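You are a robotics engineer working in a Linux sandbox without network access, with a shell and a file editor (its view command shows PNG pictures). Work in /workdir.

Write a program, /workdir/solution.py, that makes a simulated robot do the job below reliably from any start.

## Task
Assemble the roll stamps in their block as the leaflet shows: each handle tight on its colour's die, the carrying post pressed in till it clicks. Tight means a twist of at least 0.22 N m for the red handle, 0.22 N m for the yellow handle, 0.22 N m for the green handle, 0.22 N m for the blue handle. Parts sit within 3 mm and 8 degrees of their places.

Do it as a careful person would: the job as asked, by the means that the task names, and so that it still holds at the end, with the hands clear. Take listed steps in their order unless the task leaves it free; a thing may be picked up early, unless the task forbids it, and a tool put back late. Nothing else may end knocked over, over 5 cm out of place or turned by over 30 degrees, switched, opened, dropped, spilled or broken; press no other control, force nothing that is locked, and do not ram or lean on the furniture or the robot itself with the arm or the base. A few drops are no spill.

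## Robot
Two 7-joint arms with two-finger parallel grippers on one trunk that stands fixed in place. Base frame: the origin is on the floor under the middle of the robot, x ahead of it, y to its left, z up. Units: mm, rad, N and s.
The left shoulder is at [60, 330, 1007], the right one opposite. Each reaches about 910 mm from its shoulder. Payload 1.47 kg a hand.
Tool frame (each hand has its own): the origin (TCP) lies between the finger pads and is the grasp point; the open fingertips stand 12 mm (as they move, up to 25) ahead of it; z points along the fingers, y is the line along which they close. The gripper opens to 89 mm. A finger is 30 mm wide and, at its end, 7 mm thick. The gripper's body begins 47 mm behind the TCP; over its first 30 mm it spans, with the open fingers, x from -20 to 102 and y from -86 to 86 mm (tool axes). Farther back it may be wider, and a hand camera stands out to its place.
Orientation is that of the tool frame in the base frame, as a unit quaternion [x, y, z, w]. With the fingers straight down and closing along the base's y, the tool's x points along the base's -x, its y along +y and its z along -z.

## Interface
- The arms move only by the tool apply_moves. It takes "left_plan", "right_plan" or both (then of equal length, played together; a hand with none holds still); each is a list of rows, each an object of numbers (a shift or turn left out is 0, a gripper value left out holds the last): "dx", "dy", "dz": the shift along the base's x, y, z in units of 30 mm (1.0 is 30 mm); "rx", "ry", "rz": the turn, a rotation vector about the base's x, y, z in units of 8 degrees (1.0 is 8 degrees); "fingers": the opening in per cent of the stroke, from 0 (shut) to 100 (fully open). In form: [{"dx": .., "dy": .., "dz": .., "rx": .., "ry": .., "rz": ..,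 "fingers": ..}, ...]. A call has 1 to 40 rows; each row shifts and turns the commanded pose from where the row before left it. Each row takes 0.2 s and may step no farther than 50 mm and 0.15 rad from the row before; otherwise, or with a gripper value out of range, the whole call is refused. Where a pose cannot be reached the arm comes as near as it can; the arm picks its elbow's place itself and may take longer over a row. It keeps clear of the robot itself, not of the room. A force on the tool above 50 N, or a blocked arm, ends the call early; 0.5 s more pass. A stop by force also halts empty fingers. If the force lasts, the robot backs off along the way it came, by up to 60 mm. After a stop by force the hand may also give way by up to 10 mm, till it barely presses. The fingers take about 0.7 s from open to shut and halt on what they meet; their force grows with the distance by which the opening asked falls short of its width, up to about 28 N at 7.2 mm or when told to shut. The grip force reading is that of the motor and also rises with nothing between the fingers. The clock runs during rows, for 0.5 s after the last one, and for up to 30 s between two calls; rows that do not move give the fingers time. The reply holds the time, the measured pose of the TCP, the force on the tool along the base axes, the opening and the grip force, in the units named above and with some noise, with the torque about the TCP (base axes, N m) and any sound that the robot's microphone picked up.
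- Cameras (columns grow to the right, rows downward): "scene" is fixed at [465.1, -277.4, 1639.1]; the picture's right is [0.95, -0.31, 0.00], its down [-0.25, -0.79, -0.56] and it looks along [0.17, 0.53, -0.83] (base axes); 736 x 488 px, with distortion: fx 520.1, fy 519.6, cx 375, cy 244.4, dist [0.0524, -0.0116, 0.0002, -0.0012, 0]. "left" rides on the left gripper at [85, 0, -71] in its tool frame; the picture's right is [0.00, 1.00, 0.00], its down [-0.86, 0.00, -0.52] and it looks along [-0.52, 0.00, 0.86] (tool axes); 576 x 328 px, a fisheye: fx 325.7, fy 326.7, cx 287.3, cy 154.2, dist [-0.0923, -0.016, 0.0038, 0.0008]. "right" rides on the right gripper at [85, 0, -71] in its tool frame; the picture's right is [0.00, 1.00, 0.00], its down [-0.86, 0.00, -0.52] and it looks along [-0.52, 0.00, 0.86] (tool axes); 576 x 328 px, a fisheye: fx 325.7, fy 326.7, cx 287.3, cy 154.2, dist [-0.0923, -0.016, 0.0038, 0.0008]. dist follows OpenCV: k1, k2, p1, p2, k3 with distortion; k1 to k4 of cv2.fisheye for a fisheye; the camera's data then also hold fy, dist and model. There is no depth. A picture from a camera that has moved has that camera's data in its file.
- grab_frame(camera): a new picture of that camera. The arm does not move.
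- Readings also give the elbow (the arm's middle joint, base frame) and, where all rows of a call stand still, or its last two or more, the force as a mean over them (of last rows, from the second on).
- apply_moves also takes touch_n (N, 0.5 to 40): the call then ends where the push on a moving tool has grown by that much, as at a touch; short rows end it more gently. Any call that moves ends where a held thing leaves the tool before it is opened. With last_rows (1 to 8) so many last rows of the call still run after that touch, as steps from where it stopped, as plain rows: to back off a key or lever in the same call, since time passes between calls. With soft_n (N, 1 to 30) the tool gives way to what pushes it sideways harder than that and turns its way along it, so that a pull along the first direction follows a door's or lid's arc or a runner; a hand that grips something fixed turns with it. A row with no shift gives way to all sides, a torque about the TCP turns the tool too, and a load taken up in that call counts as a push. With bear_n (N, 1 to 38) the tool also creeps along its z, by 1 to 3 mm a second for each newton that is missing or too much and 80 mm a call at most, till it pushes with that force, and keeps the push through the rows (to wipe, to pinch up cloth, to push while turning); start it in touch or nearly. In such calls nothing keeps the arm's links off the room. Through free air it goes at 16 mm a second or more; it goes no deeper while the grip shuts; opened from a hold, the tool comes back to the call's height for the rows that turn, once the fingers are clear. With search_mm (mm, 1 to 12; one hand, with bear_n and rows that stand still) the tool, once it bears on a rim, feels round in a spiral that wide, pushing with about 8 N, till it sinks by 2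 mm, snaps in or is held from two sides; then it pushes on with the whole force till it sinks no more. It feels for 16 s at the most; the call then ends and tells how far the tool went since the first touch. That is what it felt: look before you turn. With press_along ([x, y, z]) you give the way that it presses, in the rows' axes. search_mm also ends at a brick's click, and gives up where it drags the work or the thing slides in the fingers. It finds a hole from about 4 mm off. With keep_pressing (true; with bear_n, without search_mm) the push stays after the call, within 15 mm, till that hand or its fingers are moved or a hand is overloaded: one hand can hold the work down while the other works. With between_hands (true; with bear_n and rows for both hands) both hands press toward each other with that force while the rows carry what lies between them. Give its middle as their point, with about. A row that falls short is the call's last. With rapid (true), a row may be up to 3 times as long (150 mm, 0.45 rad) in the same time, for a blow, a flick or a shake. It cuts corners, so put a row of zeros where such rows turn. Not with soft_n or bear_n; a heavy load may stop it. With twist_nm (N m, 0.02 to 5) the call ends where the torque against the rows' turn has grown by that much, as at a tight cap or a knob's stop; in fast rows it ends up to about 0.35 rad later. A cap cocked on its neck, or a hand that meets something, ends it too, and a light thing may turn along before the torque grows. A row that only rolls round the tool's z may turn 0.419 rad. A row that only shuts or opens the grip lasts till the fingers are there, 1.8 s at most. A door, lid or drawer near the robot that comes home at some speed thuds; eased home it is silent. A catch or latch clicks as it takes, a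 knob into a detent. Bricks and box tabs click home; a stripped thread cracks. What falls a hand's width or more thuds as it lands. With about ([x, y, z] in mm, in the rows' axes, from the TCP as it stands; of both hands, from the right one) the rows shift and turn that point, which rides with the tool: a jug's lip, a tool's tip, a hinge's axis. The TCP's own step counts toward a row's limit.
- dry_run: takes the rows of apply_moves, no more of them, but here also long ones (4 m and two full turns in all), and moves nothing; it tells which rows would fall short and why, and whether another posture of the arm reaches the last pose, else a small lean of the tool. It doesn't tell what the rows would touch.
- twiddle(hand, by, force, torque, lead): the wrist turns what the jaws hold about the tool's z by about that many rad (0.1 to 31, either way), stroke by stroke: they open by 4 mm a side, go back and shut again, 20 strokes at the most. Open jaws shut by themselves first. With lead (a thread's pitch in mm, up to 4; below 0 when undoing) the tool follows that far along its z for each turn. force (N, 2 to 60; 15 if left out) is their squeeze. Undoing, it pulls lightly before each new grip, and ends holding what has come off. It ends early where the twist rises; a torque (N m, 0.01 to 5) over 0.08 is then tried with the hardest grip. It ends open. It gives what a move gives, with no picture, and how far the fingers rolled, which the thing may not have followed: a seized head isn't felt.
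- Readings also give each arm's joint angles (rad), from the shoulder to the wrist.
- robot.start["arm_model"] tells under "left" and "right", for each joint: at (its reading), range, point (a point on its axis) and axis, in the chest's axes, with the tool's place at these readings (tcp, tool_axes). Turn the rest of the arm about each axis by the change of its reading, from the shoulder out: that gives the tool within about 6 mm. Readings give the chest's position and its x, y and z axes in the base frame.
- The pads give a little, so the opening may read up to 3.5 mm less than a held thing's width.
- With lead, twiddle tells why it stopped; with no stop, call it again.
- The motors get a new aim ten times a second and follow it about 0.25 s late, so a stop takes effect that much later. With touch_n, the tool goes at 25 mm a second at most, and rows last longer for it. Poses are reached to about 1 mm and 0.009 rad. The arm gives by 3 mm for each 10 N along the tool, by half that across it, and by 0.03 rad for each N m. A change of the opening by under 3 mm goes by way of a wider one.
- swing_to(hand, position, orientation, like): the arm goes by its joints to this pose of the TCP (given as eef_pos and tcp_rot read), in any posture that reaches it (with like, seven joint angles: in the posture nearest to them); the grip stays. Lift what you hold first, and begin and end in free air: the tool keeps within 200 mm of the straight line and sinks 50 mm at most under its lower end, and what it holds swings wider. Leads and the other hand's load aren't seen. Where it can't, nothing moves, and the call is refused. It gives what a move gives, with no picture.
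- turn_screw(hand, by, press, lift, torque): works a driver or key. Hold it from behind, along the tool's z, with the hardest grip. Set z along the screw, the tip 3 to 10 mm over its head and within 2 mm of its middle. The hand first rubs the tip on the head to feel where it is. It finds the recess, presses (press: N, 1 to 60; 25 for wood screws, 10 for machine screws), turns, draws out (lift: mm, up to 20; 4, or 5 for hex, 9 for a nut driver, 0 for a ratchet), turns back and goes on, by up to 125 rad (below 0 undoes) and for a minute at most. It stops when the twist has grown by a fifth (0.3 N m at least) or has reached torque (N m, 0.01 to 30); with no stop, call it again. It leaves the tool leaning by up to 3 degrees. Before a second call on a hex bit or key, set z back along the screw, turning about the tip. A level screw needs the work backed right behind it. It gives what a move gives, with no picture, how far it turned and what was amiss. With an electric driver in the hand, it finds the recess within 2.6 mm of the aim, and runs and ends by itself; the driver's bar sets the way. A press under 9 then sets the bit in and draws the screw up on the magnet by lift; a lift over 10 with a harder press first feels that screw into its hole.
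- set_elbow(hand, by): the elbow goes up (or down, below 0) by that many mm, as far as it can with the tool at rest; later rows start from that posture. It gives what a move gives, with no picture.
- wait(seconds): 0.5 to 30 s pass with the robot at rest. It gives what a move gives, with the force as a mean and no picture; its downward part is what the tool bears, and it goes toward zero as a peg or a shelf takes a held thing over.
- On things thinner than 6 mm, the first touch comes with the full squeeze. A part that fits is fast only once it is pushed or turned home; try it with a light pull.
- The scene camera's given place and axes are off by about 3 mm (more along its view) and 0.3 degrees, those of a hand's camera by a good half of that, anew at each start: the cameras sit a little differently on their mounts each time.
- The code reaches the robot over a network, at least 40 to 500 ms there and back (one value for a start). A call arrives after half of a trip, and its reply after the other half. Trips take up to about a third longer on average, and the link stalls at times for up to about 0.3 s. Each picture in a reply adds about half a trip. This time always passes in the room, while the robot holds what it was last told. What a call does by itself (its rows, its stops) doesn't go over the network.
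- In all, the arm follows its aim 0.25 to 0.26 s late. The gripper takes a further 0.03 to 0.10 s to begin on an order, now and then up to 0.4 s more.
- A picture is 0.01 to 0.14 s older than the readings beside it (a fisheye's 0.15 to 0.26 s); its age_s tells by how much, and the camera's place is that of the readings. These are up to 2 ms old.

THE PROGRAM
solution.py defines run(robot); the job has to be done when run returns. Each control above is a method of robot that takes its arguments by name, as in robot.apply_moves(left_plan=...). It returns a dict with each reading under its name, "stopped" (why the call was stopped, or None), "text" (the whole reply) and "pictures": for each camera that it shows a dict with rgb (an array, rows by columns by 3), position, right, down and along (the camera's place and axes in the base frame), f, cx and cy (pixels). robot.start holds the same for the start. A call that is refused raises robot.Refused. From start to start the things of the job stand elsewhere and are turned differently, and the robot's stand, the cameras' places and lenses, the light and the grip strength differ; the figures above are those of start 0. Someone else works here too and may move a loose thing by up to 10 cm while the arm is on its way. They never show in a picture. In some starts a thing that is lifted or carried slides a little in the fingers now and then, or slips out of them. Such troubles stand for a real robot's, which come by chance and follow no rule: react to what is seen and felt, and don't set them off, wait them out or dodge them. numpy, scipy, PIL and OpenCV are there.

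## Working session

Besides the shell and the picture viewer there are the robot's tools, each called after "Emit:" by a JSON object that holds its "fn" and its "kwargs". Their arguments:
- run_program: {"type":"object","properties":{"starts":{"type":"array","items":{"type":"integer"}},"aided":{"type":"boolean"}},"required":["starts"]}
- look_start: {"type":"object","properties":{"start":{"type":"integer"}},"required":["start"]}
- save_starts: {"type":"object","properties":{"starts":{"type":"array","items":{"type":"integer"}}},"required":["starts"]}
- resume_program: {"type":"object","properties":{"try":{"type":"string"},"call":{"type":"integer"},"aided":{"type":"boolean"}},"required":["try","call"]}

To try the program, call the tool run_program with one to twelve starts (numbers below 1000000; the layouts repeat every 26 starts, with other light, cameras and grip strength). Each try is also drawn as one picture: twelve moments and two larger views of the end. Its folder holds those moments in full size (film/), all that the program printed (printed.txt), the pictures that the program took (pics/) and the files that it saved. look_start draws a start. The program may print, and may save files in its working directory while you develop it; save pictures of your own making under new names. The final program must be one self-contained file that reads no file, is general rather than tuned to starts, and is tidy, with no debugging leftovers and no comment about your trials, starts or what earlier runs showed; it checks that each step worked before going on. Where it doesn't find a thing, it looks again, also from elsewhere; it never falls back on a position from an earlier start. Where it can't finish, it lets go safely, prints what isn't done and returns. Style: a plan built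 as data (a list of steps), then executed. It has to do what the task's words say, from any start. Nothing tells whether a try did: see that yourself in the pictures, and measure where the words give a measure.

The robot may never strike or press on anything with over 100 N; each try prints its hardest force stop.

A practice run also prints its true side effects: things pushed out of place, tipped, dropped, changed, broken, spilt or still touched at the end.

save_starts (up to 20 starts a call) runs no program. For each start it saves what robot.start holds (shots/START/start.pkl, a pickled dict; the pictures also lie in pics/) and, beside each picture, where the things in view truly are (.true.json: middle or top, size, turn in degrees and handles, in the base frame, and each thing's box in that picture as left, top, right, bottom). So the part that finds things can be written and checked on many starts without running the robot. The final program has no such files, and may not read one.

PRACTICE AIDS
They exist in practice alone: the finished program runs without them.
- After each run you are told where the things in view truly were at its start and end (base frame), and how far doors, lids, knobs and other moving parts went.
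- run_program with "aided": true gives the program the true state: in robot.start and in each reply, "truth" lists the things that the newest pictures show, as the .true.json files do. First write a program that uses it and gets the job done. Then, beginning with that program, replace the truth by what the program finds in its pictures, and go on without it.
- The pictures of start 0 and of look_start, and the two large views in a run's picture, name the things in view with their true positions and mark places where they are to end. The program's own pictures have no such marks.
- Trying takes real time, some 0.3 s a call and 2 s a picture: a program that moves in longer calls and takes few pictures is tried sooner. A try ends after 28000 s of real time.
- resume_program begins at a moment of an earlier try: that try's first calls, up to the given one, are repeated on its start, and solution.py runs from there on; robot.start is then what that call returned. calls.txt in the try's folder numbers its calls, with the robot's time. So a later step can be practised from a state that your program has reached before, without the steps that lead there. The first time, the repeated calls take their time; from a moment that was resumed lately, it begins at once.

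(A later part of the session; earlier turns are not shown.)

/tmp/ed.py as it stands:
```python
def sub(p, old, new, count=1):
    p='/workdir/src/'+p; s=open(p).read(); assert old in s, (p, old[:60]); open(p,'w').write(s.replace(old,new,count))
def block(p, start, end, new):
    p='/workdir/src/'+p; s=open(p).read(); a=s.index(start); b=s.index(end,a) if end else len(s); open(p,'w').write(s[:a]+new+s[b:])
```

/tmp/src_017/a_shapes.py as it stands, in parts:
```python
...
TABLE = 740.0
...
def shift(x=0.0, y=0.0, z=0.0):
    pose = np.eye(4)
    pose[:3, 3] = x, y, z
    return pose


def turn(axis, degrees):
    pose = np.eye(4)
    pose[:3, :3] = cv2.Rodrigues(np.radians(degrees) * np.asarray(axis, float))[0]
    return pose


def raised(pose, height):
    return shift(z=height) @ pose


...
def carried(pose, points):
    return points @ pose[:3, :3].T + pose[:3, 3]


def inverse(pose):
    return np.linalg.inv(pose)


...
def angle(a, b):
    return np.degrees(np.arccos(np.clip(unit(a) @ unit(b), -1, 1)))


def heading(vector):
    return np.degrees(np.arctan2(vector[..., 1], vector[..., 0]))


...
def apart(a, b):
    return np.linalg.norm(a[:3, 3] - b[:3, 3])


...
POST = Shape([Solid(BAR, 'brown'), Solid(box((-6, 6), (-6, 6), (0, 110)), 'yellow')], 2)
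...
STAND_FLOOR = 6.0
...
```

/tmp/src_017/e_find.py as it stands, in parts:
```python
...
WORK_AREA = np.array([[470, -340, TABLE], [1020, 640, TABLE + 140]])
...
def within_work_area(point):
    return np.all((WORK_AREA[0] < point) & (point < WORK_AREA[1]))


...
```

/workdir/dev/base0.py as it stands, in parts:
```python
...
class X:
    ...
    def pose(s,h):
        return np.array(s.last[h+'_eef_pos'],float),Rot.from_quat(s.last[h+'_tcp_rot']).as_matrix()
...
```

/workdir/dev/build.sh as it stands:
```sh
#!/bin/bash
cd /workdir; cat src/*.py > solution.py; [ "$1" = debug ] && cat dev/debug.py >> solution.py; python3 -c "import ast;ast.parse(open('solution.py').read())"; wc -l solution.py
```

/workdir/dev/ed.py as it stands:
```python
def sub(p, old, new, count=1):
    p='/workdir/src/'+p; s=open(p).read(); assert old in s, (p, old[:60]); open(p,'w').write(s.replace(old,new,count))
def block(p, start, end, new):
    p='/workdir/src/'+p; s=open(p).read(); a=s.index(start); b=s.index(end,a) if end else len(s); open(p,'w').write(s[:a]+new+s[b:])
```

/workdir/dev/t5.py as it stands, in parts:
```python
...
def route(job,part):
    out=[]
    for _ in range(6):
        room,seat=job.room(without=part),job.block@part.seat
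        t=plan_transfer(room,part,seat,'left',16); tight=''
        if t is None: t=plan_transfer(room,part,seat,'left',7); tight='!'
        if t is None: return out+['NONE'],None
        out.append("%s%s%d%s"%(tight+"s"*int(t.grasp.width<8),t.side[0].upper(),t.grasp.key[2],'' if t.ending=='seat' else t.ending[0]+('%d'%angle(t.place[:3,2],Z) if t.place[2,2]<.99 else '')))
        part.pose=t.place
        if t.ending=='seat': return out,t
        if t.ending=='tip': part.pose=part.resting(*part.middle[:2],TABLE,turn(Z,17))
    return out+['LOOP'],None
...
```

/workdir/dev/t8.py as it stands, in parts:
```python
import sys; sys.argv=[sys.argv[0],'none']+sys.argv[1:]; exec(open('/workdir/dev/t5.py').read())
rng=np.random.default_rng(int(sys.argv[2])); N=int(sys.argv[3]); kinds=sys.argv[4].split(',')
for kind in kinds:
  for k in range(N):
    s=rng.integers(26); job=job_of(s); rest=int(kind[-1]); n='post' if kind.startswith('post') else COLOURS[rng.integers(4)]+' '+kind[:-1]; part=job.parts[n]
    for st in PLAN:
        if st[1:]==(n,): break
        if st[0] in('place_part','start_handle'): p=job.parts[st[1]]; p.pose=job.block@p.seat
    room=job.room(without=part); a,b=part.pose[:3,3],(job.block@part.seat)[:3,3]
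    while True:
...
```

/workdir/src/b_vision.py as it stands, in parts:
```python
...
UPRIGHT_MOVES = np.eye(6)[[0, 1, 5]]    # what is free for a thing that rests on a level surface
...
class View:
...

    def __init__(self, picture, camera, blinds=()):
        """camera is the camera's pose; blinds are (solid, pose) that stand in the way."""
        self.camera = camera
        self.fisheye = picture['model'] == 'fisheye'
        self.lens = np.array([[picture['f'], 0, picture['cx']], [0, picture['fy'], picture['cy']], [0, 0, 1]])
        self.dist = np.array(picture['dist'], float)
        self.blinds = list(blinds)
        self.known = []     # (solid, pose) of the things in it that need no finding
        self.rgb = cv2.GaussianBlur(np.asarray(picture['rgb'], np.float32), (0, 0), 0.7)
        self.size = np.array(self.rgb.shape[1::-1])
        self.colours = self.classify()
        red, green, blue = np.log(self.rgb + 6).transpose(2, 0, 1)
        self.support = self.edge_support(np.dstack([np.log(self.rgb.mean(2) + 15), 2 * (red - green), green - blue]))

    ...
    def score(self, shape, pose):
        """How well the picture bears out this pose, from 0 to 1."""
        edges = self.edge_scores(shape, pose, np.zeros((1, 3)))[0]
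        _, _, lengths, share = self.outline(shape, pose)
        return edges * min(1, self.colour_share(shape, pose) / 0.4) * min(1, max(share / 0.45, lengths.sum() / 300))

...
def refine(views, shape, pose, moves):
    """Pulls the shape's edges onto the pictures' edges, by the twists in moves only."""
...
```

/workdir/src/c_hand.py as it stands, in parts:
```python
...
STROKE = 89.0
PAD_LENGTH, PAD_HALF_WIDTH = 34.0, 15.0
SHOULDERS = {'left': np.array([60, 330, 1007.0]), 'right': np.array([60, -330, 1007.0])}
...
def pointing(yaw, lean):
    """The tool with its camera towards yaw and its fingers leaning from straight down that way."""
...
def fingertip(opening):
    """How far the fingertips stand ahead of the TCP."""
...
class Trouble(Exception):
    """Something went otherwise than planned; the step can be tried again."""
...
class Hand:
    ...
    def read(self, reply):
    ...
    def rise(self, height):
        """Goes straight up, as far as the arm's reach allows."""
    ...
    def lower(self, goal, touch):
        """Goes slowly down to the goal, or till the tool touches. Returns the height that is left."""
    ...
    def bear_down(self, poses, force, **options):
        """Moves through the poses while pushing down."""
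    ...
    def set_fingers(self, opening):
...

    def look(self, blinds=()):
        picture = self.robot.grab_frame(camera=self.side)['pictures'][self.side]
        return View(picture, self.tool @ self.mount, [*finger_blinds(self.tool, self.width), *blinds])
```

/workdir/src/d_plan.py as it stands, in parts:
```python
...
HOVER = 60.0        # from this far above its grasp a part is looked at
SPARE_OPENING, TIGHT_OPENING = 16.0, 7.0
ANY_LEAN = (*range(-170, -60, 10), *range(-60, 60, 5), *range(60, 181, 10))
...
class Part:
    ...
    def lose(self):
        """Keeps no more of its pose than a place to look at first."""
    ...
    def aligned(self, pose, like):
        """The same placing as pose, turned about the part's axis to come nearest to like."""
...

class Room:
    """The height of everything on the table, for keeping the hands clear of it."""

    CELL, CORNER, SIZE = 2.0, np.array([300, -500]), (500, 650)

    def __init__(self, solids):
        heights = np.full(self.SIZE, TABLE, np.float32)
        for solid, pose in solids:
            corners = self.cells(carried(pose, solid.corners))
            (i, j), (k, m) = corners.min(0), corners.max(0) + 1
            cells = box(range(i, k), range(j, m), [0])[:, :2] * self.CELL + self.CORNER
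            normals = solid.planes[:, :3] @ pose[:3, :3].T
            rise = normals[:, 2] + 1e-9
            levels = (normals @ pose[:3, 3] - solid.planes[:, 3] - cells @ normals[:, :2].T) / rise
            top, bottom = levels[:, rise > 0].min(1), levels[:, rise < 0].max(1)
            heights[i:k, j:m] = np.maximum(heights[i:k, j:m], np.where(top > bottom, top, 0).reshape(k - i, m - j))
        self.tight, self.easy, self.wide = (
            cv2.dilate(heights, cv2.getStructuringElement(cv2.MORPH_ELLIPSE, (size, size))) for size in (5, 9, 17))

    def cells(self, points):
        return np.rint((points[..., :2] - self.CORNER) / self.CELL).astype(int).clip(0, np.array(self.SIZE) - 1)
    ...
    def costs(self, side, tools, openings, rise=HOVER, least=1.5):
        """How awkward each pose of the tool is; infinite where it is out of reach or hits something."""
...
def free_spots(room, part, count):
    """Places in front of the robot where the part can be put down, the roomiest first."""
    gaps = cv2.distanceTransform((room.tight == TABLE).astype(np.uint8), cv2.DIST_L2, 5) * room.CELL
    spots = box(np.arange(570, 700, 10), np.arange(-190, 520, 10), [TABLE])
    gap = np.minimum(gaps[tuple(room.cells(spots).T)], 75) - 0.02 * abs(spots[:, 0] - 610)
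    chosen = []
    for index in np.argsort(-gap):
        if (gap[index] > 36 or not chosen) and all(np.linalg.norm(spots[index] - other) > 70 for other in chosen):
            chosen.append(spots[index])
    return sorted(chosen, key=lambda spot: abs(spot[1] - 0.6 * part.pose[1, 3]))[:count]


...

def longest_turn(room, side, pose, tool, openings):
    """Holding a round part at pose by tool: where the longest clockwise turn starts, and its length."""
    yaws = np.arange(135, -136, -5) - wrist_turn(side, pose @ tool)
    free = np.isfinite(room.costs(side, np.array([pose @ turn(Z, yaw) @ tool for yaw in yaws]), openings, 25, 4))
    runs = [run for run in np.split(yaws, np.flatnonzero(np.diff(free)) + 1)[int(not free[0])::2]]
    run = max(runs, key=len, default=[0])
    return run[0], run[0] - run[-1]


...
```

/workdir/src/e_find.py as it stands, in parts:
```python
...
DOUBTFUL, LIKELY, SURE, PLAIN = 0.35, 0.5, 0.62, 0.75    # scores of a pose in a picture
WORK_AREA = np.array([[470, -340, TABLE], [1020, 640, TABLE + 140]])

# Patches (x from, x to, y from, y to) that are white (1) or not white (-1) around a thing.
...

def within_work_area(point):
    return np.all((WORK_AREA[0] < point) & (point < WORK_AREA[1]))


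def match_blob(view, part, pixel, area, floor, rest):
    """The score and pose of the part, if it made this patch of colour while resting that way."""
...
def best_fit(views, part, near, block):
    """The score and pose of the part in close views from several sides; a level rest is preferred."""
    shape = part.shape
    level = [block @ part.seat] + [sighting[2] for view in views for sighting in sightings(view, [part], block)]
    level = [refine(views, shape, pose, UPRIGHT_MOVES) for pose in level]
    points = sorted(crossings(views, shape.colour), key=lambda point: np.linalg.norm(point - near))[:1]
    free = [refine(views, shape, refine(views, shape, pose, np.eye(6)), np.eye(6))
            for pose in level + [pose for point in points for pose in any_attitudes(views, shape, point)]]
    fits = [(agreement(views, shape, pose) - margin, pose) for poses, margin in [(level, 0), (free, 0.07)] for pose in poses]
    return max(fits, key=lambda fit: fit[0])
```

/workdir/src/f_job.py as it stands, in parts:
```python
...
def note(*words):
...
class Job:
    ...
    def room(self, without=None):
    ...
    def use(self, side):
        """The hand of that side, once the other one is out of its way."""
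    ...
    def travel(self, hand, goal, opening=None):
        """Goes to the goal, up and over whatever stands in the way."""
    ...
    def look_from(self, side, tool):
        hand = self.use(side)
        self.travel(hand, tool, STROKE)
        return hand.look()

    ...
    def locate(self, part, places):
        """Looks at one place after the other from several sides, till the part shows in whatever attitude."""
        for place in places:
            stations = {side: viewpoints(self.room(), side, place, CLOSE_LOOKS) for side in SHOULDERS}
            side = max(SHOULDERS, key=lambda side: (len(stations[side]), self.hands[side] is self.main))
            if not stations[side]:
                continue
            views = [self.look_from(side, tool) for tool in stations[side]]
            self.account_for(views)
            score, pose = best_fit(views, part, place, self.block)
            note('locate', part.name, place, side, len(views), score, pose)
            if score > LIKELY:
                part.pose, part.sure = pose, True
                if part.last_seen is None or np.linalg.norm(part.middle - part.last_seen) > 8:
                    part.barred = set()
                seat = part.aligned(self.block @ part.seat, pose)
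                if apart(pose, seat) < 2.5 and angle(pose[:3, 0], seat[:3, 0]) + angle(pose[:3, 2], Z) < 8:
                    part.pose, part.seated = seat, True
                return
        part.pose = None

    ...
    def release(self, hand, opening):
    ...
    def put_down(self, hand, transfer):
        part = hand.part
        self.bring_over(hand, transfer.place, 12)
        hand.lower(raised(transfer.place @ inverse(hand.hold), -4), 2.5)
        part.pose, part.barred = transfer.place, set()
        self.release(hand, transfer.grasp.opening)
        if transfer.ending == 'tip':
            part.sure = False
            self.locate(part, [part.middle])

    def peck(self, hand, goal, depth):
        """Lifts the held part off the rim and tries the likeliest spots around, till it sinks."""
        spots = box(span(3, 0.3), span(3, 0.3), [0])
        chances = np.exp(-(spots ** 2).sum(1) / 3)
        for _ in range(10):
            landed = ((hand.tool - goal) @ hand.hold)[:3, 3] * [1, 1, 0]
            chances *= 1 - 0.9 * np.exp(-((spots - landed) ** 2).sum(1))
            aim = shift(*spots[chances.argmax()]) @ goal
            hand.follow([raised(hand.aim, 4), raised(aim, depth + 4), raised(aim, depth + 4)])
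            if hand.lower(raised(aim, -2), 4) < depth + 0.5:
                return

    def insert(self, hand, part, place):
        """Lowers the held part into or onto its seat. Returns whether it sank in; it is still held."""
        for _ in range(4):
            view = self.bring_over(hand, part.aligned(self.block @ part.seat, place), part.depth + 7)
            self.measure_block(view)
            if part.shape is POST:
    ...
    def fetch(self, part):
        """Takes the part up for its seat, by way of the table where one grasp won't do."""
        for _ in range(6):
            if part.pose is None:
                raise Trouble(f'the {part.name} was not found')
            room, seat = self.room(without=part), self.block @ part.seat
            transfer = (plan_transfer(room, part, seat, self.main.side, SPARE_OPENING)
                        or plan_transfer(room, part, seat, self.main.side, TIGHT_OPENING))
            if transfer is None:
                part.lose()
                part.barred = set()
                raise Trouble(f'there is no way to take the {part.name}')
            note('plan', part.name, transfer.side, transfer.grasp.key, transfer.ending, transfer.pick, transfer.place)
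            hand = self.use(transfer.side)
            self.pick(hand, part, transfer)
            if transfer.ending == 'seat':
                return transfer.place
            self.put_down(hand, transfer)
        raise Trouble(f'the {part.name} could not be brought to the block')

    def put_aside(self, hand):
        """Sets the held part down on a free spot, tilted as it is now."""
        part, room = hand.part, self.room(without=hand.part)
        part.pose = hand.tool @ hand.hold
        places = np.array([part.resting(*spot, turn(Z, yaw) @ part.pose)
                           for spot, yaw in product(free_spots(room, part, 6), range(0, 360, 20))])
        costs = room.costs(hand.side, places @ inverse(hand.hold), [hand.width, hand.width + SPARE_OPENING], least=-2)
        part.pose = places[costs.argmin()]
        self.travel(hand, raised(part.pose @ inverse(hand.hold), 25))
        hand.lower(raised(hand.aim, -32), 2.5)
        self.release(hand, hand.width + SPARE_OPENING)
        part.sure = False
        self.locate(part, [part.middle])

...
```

View /workdir/pics/show.png

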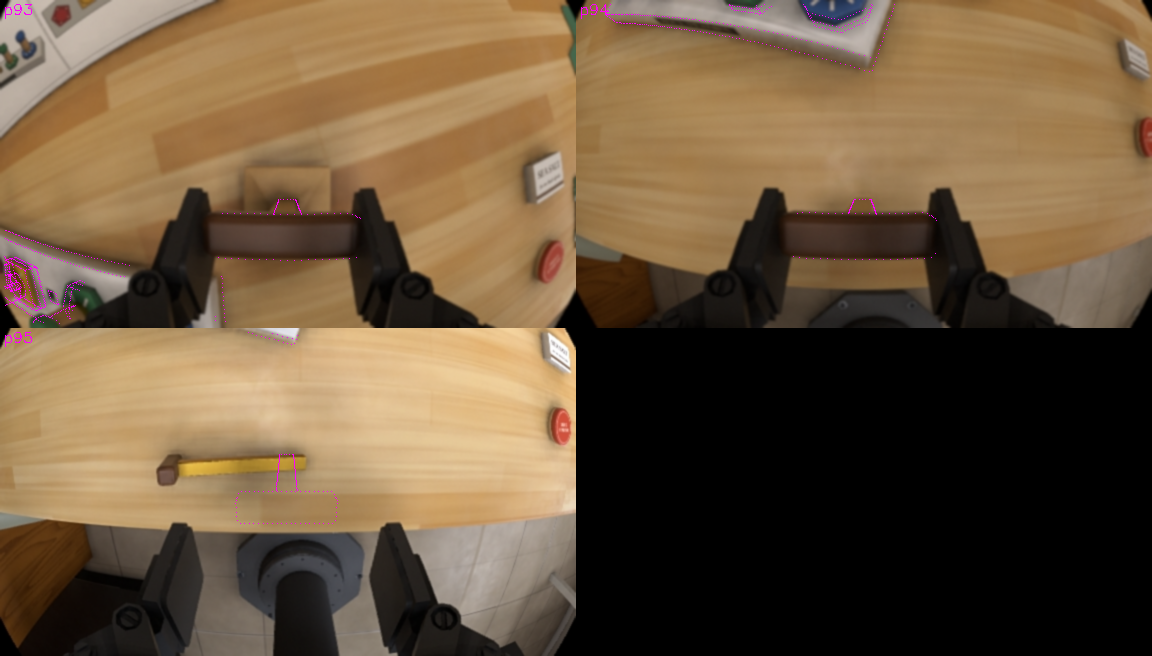

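```bash
cd /workdir && cat > /tmp/e2.py <<'EOF'
exec(open('/workdir/dev/ed.py').read())
sub('d_plan.py','''def longest_turn(''','''def plan_drag(room, part):
    """The hand, and the poses through which its shut fingers draw the part to a handier place; or None."""
    skin = carried(part.pose, part.shape.skin)
    top = skin[(2 * skin[:, 2] - np.linalg.norm((skin - part.middle)[:, :2], axis=1)).argmax()]
    best = np.inf, None
    for bearing, length in product(range(0, 360, 20), (45, 90)):
        steps = np.arange(0, length + 1, 5)[:, None] * turn(Z, bearing)[:3, 0]
        i, j = np.moveaxis(room.cells(skin + steps[:, None]), -1, 0)
        brushed, end = (room.tight[i, j] > skin[:, 2] + 3).sum(1), top + steps[-1]
        if brushed.max() > brushed[0] or not within_work_area(end, margin=70):
            continue
        distance = min(np.linalg.norm((end - shoulder)[:2]) for shoulder in SHOULDERS.values())
        awkward = 0.1 * max(0, distance - 620) - 0.3 * min(room.gaps[i[-1], j[-1]].min(), 40)
        for side, yaw, lean in product(SHOULDERS, range(-60, 61, 30), (15, 30, 45, 60)):
            tool = pointing(heading(top - SHOULDERS[side]) + yaw, lean) @ shift(PAD_HALF_WIDTH, 0, -fingertip(0))
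            tools = np.array([shift(*top + step) @ tool for step in steps])
            if awkward < best[0]:
                cost = awkward + room.costs(side, tools[::3], [0], rise=25).max()
                best = min(best, (cost, (side, tools)), key=lambda choice: choice[0])
    return best[1]


def longest_turn(''')
sub('d_plan.py','''for size in (5, 9, 17))
''','''for size in (5, 9, 17))
        self.gaps = self.CELL * cv2.distanceTransform((self.tight == TABLE).astype(np.uint8), cv2.DIST_L2, 5)
''')
sub('d_plan.py','''    gaps = cv2.distanceTransform((room.tight == TABLE).astype(np.uint8), cv2.DIST_L2, 5) * room.CELL
''','')
sub('d_plan.py','np.minimum(gaps[','np.minimum(room.gaps[')
sub('e_find.py','''def within_work_area(point):
    return np.all((WORK_AREA[0] < point) & (point < WORK_AREA[1]))


''','')
sub('e_find.py','''WORK_AREA = np.array([[470, -340, TABLE], [1020, 640, TABLE + 140]])
''','')
sub('d_plan.py','''SPARE_OPENING, TIGHT_OPENING''','''WORK_AREA = np.array([[470, -340, TABLE], [1020, 640, TABLE + 140]])
SPARE_OPENING, TIGHT_OPENING''')
sub('d_plan.py','''class Room:''','''def within_work_area(point, margin=0):
    low, high = WORK_AREA + margin * np.array([[1, 1, 0], [-1, -1, 0]])
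    return np.all((low < point) & (point < high))


class Room:''')
# post in its stand; seated test
sub('e_find.py','''    level = [refine(views, shape, pose, UPRIGHT_MOVES) for pose in level]''','''    level += [raised(pose, STAND_FLOOR) for pose in level if shape is POST and pose[2, 3] == TABLE]
    level = [refine(views, shape, pose, UPRIGHT_MOVES) for pose in level]''')
sub('f_job.py','''                seat = part.aligned(self.block @ part.seat, pose)
                if apart(pose, seat) < 2.5 and angle(pose[:3, 0], seat[:3, 0]) + angle(pose[:3, 2], Z) < 8:
                    part.pose, part.seated = seat, True
                return
''','''                if part.shape is POST and part.upright and abs(pose[2, 3] - TABLE - STAND_FLOOR) < 2:
                    self.stand = raised(pose, -STAND_FLOOR)
                seat = part.aligned(self.block @ part.seat, pose)
                x, y, z = (pose - seat)[:3, 3]
                if max(np.hypot(x, y), z) < 2.5 and angle(pose[:3, 0], seat[:3, 0]) + angle(pose[:3, 2], Z) < 8:
                    part.pose, part.seated = seat, True
                return
''')
sub('f_job.py','''        hand.lower(raised(transfer.place @ inverse(hand.hold), -4), 2.5)
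        part.pose, part.barred = transfer.place, set()
''','''        hand.lower(raised(transfer.place @ inverse(hand.hold), -10), 2.5)
        hand.set_fingers(hand.width + 6)
        part.pose, part.barred = transfer.place, set()
''')
sub('f_job.py','''        if transfer.ending == 'tip':
            part.sure = False
            self.locate(part, [part.middle])
''','''        if transfer.ending == 'tip':
            self.locate(part, [part.middle])

    def drag(self, part, room):
        """Presses on a part that can't be grasped where it lies, and draws it over the table."""
        found = plan_drag(room, part)
        if found is None:
            part.lose()
            part.barred = set()
            raise Trouble(f'there is no way to take the {part.name}')
        side, tools = found
        note('drag', part.name, side, tools[0], tools[-1])
        hand = self.use(side)
        self.travel(hand, raised(tools[0], 25), 0)
        hand.set_fingers(0)
        hand.lower(raised(tools[0], -4), 3)
        hand.bear_down([raised(tool, hand.aim[2, 3] - tool[2, 3]) for tool in tools], 4)
        hand.rise(30)
        part.pose = tools[-1] @ inverse(tools[0]) @ part.pose
        self.locate(part, [part.middle])
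''')
sub('f_job.py','''            if transfer is None:
                part.lose()
                part.barred = set()
                raise Trouble(f'there is no way to take the {part.name}')
''','''            if transfer is None:
                self.drag(part, room)
                continue
''')
sub('f_job.py','''        for _ in range(6):
            if part.pose is None:''','''        for _ in range(8):
            if part.pose is None:''')
sub('f_job.py','''        self.travel(hand, raised(part.pose @ inverse(hand.hold), 25))
        hand.lower(raised(hand.aim, -32), 2.5)
        self.release(hand, hand.width + SPARE_OPENING)
        part.sure = False
''','''        self.travel(hand, raised(part.pose @ inverse(hand.hold), 50))
        hand.lower(raised(hand.aim, -62), 2.5)
        self.release(hand, hand.width + SPARE_OPENING)
''')
sub('f_job.py','''shows in whatever attitude."""
''','''shows in whatever attitude."""
        part.sure = False
''')
# close-up views need less outline
sub('b_vision.py','''    def __init__(self, picture, camera, blinds=()):
        """camera is the camera's pose; blinds are (solid, pose) that stand in the way."""
        self.camera = camera
''','''    def __init__(self, picture, camera, blinds, enough):
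        """camera is the camera's pose; blinds are (solid, pose) that stand in the way;
        enough is the length of outline (pixels) by which a half hidden thing may be judged."""
        self.camera, self.enough = camera, enough
''')
sub('b_vision.py','lengths.sum() / 300','lengths.sum() / self.enough')
sub('c_hand.py','def look(self, blinds=()):','def look(self, blinds=(), enough=120):')
sub('c_hand.py','*blinds])','*blinds], enough)')
sub('f_job.py','''        self.travel(hand, tool, STROKE)
        return hand.look()''','''        self.travel(hand, tool, STROKE)
        return hand.look(enough=300)''')
EOF
python3 /tmp/e2.py && grep -n "View(" dev/*.py | head; cat dev/vis.py | head -30
```

```text
dev/fit0.py:13:def mk(h,pic,rd,mount=np.eye(4)): return View(pic,mount,finger_blinds(tool_of(rd,h),rd[h+'_width']))
dev/t6.py:7:    v=View(p,cam); j=job_of(s); v.known=[(BLOCK.solids[0],j.block)]
dev/vis.py:29:    return View(pic,e['tool']@(e['mount'] if mount is None else mount),[*(finger_blinds(e['tool'],e['width']) if 'tool' in e else []),*blinds])
import sys,pickle,time,json,glob; sys.path.insert(0,'/workdir/dev')
from sheet import sheet
from cam0 import load
for _f in sorted(glob.glob('/workdir/src/*.py')): exec(compile(open(_f).read(),_f,'exec'))
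def shape_of(n):
    c=n.split()[0]
    return BLOCK if 'block' in n else DIES[c] if n.endswith('die') else HANDLES[c] if n.endswith('handle') else FERRULE if n=='ferrule' else POST if 'post' in n else None
def draw(view,items,zoom=1,col=(255,0,255),img=None):
    im=cv2.resize((view.rgb if img is None else img).clip(0,255).astype(np.uint8),None,fx=zoom,fy=zoom,interpolation=cv2.INTER_CUBIC)
    for sh,pose in items:
        for u,v in view.project(view.outline(sh,pose)[0]): cv2.circle(im,(int(round((u+.5)*zoom-.5)),int(round((v+.5)*zoom-.5))),1 if zoom>2 else 0,col,-1)
    return im
def crop(view,sh,pose,zoom=4,r=None,size=300):
    c=view.project(carried(pose,sh.corners)); m=(c.min(0)+c.max(0))/2; r=r or np.ptp(c,axis=0).max()*.65; zoom=max(1,int(round(size/2/r)))
    im=draw(view,[(sh,pose)],zoom); a=cv2.getRectSubPix(im,(int(2*r*zoom),)*2,tuple(float(x) for x in np.round(m*zoom))); return cv2.resize(a,(size,size),interpolation=cv2.INTER_AREA)
def masks(view):
    im=np.zeros(view.rgb.shape,np.uint8)+90
    for k,c in dict(dark=(0,0,0),white=(255,255,255),brown=(140,70,30),red=(255,0,0),yellow=(255,230,0),green=(0,200,0),blue=(0,60,255)).items(): im[view.colours[k]]=c
    return im
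def tool_of(rd,h):
    T=shift(*rd[h+'_eef_pos']); T[:3,:3]=Rotation.from_quat(rd[h+'_tcp_rot']).as_matrix(); return T
def calls(d):
    f=open(d+'/calls.pkl','rb'); out=[]
    while True:
        try: out.append(pickle.load(f))
        except Exception: return out
def view_of(e,blinds=(),mount=None):
    pic=dict(e['pic']); pic['rgb']=cv2.imdecode(pic['rgb'],1)
    return View(pic,e['tool']@(e['mount'] if mount is None else mount),[*(finger_blinds(e['tool'],e['width']) if 'tool' in e else []),*blinds])
def fmt(w): return '<%s|%s>'%(' '.join('%.1f'%v for v in w[:3,3]),' '.join('%.1f'%v for v in np.degrees(Rotation.from_matrix(w[:3,:3]).as_rotvec())))
```

```bash
cd /workdir && sed -i 's/else \[\]),\*blinds\])/else []),*blinds],300)/' dev/vis.py && python3 - <<'EOF'
s=open('/workdir/dev/t5.py').read()
s=s.replace("""        if t is None: return out+['NONE'],None
""","""        if t is None:
            d=plan_drag(room,part)
            if d is None: return out+['NONE'],None
            m=d[1][-1]@inverse(d[1][0]); part.pose=m@part.pose; out.append('D%s%d(%d,%d)'%(d[0][0].upper(),angle(d[1][0][:3,2],-Z),*m[:2,3])); continue
""").replace('range(6)','range(8)')
open('/workdir/dev/t5.py','w').write(s)
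EOF
dev/build.sh debug && (python3 dev/t8.py 1 24 post1 > /tmp/a.txt 2>&1 & python3 dev/t8.py 3 14 ferrule1,die1,handle1 > /tmp/b.txt 2>&1; wait; grep -E "D|NONE|LOOP|Err|line" /tmp/a.txt /tmp/b.txt | cut -d: -f2-; wc -l /tmp/a.txt /tmp/b.txt)
```

```text
1610 solution.py
post1 12 p [761.  49.] ax163 gap16 DR60(7,-44)>L-55r>L10 7s
post1 13 p [877.  47.] ax-99 gap26 NONE 1s
post1 22 p [845.  12.] ax102 gap22 NONE 2s
post1 11 p [800.  -2.] ax-170 gap29 DR30(-45,-77)>L-40r>L15 6s
post1 3 p [805. -28.] ax102 gap18 DR30(-84,-30)>L-50r>L15 5s
post1 13 p [835.   2.] ax-96 gap18 DR45(-44,-77)>R-35r>L15 5s
post1 7 p [839.  13.] ax141 gap54 DR45(-34,-28)>DR45(22,38)>DR45(7,-44)>DR45(-7,44)>DR45(7,-44)>DR45(-7,44)>DR45(7,-44)>DR45(-7,44)>LOOP 11s
post1 8 p [739. -33.] ax170 gap8 DR15(-84,30)>R-55r>L15 6s
post1 14 p [790.  19.] ax162 gap10 NONE 2s
ferrule1 21 g [678.  98.] ax-43 gap18 DL15(-45,77)>L70t55>L5 11s
ferrule1 1 y [659. 183.] ax132 gap8 DL30(-68,57)>L-70t55>L0 13s
ferrule1 4 g [658. 188.] ax-81 gap12 DL30(-68,-57)>L-70t55>L0 12s
die1 3 g [818. 368.] ax43 gap63 DL30(-68,57)>DL15(-68,57)>DL15(-44,77)>DL15(-45,0)>!L55t45>L5 13s
die1 11 g [776. 500.] ax-41 gap119 DL15(-84,-30)>!L55t45>L5 8s
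die1 13 g [772. 399.] ax-59 gap10 DL15(-45,77)>sL50r>L0 6s
die1 16 r [714. 397.] ax-15 gap14 DL15(-44,77)>L90t45>L0 12s
die1 11 g [805. 120.] ax-15 gap14 DL30(15,88)>DL30(-7,-44)>DL30(7,44)>DL30(-7,-44)>DL30(7,44)>DL30(-7,-44)>DL30(7,44)>DL30(-7,-44)>LOOP 10s
handle1 18 r [678.  58.] ax-17 gap12 DL15(-45,77)>L70r>L10 8s
handle1 1 g [655.  81.] ax94 gap12 DL15(-45,77)>L-30r>L10 9s
handle1 18 r [688. -78.] ax131 gap10 DR15(-44,-77)>R60r>L10 8s
  24 /tmp/a.txt
  42 /tmp/b.txt
  66 total
```

```bash
cd /workdir && cat > /tmp/e3.py <<'EOF'
exec(open('/workdir/dev/ed.py').read())
block('d_plan.py','def plan_drag(','def longest_turn(','''def plan_drag(room, part):
    """The hand, and the poses through which its shut fingers draw the part to a handier place; or None."""
    way = np.full(room.SIZE, 1e4, np.float32)       # how far it is to a free spot, round what stands between
    way[tuple(room.cells(np.array(free_spots(room, part, 9))).T)] = 0
    for _ in range(400):
        way = np.minimum(way, cv2.erode(way, np.ones((3, 3))) + room.CELL * (1 + 100 / (room.gaps + 5) ** 1.2))
    skin, best = carried(part.pose, part.shape.skin), (np.inf, None)
    tops = [skin[(2 * skin[:, 2] - np.linalg.norm((skin - point)[:, :2], axis=1)).argmax()]
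            for point in (part.middle, skin.mean(0))]
    for top, bearing, length in product(tops, range(0, 360, 20), (45, 90, 135)):
        steps = np.arange(0, length + 1, 5)[:, None] * turn(Z, bearing)[:3, 0]
        i, j = np.moveaxis(room.cells(skin + steps[:, None]), -1, 0)
        brushed = (room.tight[i, j] > skin[:, 2] + 3).mean(1)
        awkward = 0.1 * way[i[-1], j[-1]].mean() + 60 * (brushed.max() - brushed[0])
        if awkward > best[0] or not within_work_area(top + steps[-1], margin=70):
            continue
        for side, yaw, lean in product(SHOULDERS, range(-60, 61, 20), range(15, 66, 10)):
            tool = pointing(heading(top - SHOULDERS[side]) + yaw, lean) @ shift(PAD_HALF_WIDTH, 0, -fingertip(0))
            tools = np.array([shift(*top + step) @ tool for step in steps])
            cost = awkward + room.costs(side, tools[::3], [0], rise=25).max()
            best = min(best, (cost, (side, tools)), key=lambda choice: choice[0])
    return best[1]


''')
EOF
python3 /tmp/e3.py; dev/build.sh debug && (python3 dev/t8.py 1 24 post1 > /tmp/a.txt 2>&1 & python3 dev/t8.py 3 14 ferrule1,die1,handle1 > /tmp/b.txt 2>&1; wait; grep -E "D|NONE|LOOP|Err|line" /tmp/a.txt /tmp/b.txt | cut -d: -f2-; wc -l /tmp/a.txt /tmp/b.txt)
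```

```text
1612 solution.py
post1 12 p [761.  49.] ax163 gap16 DR35(-67,-116)>R-50r>L10 16s
post1 13 p [877.  47.] ax-99 gap26 DL45(7,44)>DL45(-7,-44)>DL45(7,44)>DL45(-7,-44)>DL45(7,44)>DL45(-7,-44)>DL45(7,44)>DL45(-7,-44)>LOOP 46s
post1 22 p [845.  12.] ax102 gap22 DR45(23,-132)>DR45(-135,0)>R80r>L20 11s
post1 11 p [800.  -2.] ax-170 gap29 DR45(-45,-77)>L-40r>L15 8s
post1 3 p [805. -28.] ax102 gap18 DR25(-103,-86)>L-40r>L15 7s
post1 13 p [835.   2.] ax-96 gap18 DR35(-45,-77)>R-35r>L15 8s
post1 7 p [839.  13.] ax141 gap54 DR45(-7,-44)>DR35(-45,0)>DR25(-126,-46)>R-40r>L15 15s
post1 8 p [739. -33.] ax170 gap8 DR25(-126,46)>R-55r>L15 5s
post1 14 p [790.  19.] ax162 gap10 DR55(-7,-44)>DR25(-126,-46)>R-50r>L15 18s
ferrule1 21 g [678.  98.] ax-43 gap18 DL15(-67,116)>L70t55>L5 13s
ferrule1 1 y [659. 183.] ax132 gap8 DL35(-90,0)>L-70t55>L0 13s
ferrule1 4 g [658. 188.] ax-81 gap12 DL25(-45,77)>L70t55>L0 13s
die1 3 g [818. 368.] ax43 gap63 DL25(-103,86)>DL15(-44,77)>DL15(-68,-57)>!L55t45>L5 12s
die1 11 g [776. 500.] ax-41 gap119 DL25(-84,-30)>!L55t45>L5 7s
die1 13 g [772. 399.] ax-59 gap10 DL15(-67,116)>sL50r>L0 6s
die1 16 r [714. 397.] ax-15 gap14 DL15(-15,88)>L90t45>L0 12s
die1 11 g [805. 120.] ax-15 gap14 DL35(-23,-132)>DL35(-45,-77)>DR15(-84,30)>DR15(-68,-57)>sR50r>L5 14s
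handle1 18 r [678.  58.] ax-17 gap12 DL15(-45,77)>L70r>L10 6s
handle1 1 g [655.  81.] ax94 gap12 DL15(-68,-57)>L-40r>L10 11s
handle1 18 r [688. -78.] ax131 gap10 DR15(-103,-86)>R-30r>L10 10s
  24 /tmp/a.txt
  42 /tmp/b.txt
  66 total
```

```bash
cd /workdir && dev/build.sh debug
(python3 dev/t5.py all 0 1 2 3 4 5 6 7 8 9 10 11 12 > /tmp/a.txt 2>&1 & python3 dev/t5.py all 13 14 15 16 17 18 19 20 21 22 23 24 25 > /tmp/b.txt 2>&1; wait; cat /tmp/a.txt /tmp/b.txt | sed -E 's/\([0-9]+;[0-9]+\/[0-9]+\)//g')
```

```text
1612 solution.py
0 L0 L0 L30r>L5 L10 L0 L0 L5 L10 R25r>L10 L10 L15 L15 L55r>L10 21s
1 L0 L0 L5 L10 L0 L0 L5 L10 R10r>L10 L10 L15 L15 R25r>L15 21s
2 L5 L5 L20 L10 L5 L5 L5 L10 R10r>L15 L10 L20 L15 R35r>L15 15s
3 L10 L0 L35r>L5 L15 L0 L0 L5 L20 R5r>L5 L10 L20 L15 R45r>L10 17s
4 L5 L0 L30r>L0 L0 L5 L0 L0 L0 L20 L15 R35r>L10 L10 R30r>L10 18s
5 L0 L0 L20 L10 L0 L0 L0 L10 R10r>L10 L10 L15 L15 R40r>L10 17s
6 L0 L0 L30r>L10 L15 L0 L0 L10 L20 R15r>L10 L10 L15 L15 R25r>L15 24s
7 L15 L10 L15 L15 L15 L10 L10 L10 R10r>L15 L15 L15 L15 R30r>L15 14s
8 L0 L0 L30r>L10 L15 L0 L0 L10 L20 R5r>L10 L10 L15 L15 R20r>L15 22s
9 L15 L0 L35r>L0 L0 L0 L0 L0 L5 R10r>L10 L10 L20 L15 R20r>L10 23s
10 L15 L10 L45r>L5 L10 L15 L10 L5 L5 R10r>L15 L15 L15 L15 R35r>L15 20s
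11 L10 L5 L10 L10 L5 L5 L5 L10 L20 L10 L15 R10r>L15 R30r>L15 18s
12 L5 L0 L30r>L0 L0 L5 L0 L0 L0 R20r>L10 L10 L15 L15 R35r>L10 21s
13 L0 L0 L5 L10 L0 L0 L0 L10 R15r>L10 L10 L15 L20 R60r>L10 19s
14 L0 L5 L20 L10 L0 L0 L5 L10 R15r>L10 L10 L15 L15 R20r>L15 20s
15 L0 L0 L15 L5 L0 L0 L0 L5 L20 L10 L15 L15 R35r>L10 15s
16 L0 L0 L30r>L10 L15 L0 L0 L10 L20 L20 L10 L15 L20 R20r>L15 14s
17 L20 L5 sL50r>L10 L15 L0 L5 L10 L15 R10r>L10 L15 L15 L15 R25r>L15 16s
18 L0 L5 L40r>L5 L15 L0 L5 L5 L15 L20 L15 L15 L15 R30r>L15 14s
19 L15 L0 L5 L10 L5 L0 L5 L5 L20 L10 L15 L15 L30 11s
20 L0 L5 L15 L15 L0 L5 L10 L20 R10r>L15 L20 L15 L15 R25r>L15 15s
21 L20 L0 L10 L15 L0 L0 L5 L20 R15r>L10 L10 L15 L15 R40r>L15 17s
22 L5 L0 L15 L15 L0 L0 L5 L15 R10r>L10 L10 L15 L15 R25r>L10 18s
23 L0 L0 L40r>L10 L15 L0 L0 L10 L20 L20 L10 L15 L15 R25r>L15 18s
24 L0 L0 L15 L15 L0 L0 L5 L15 R10r>L5 L20 L15 L15 R55r>L10 19s
25 L0 L0 L40r>L5 L15 L0 L0 L5 L15 R15r>L10 L15 L15 L15 R50r>L15 21s
```

```bash
cd /workdir && rm -rf /tmp/src_018 && cp -r src /tmp/src_018 && df -h /workdir | tail -1 && du -sh runs
```

```text
/dev/vda        252G  2.9G   79G   4% /
1.5G	runs
```

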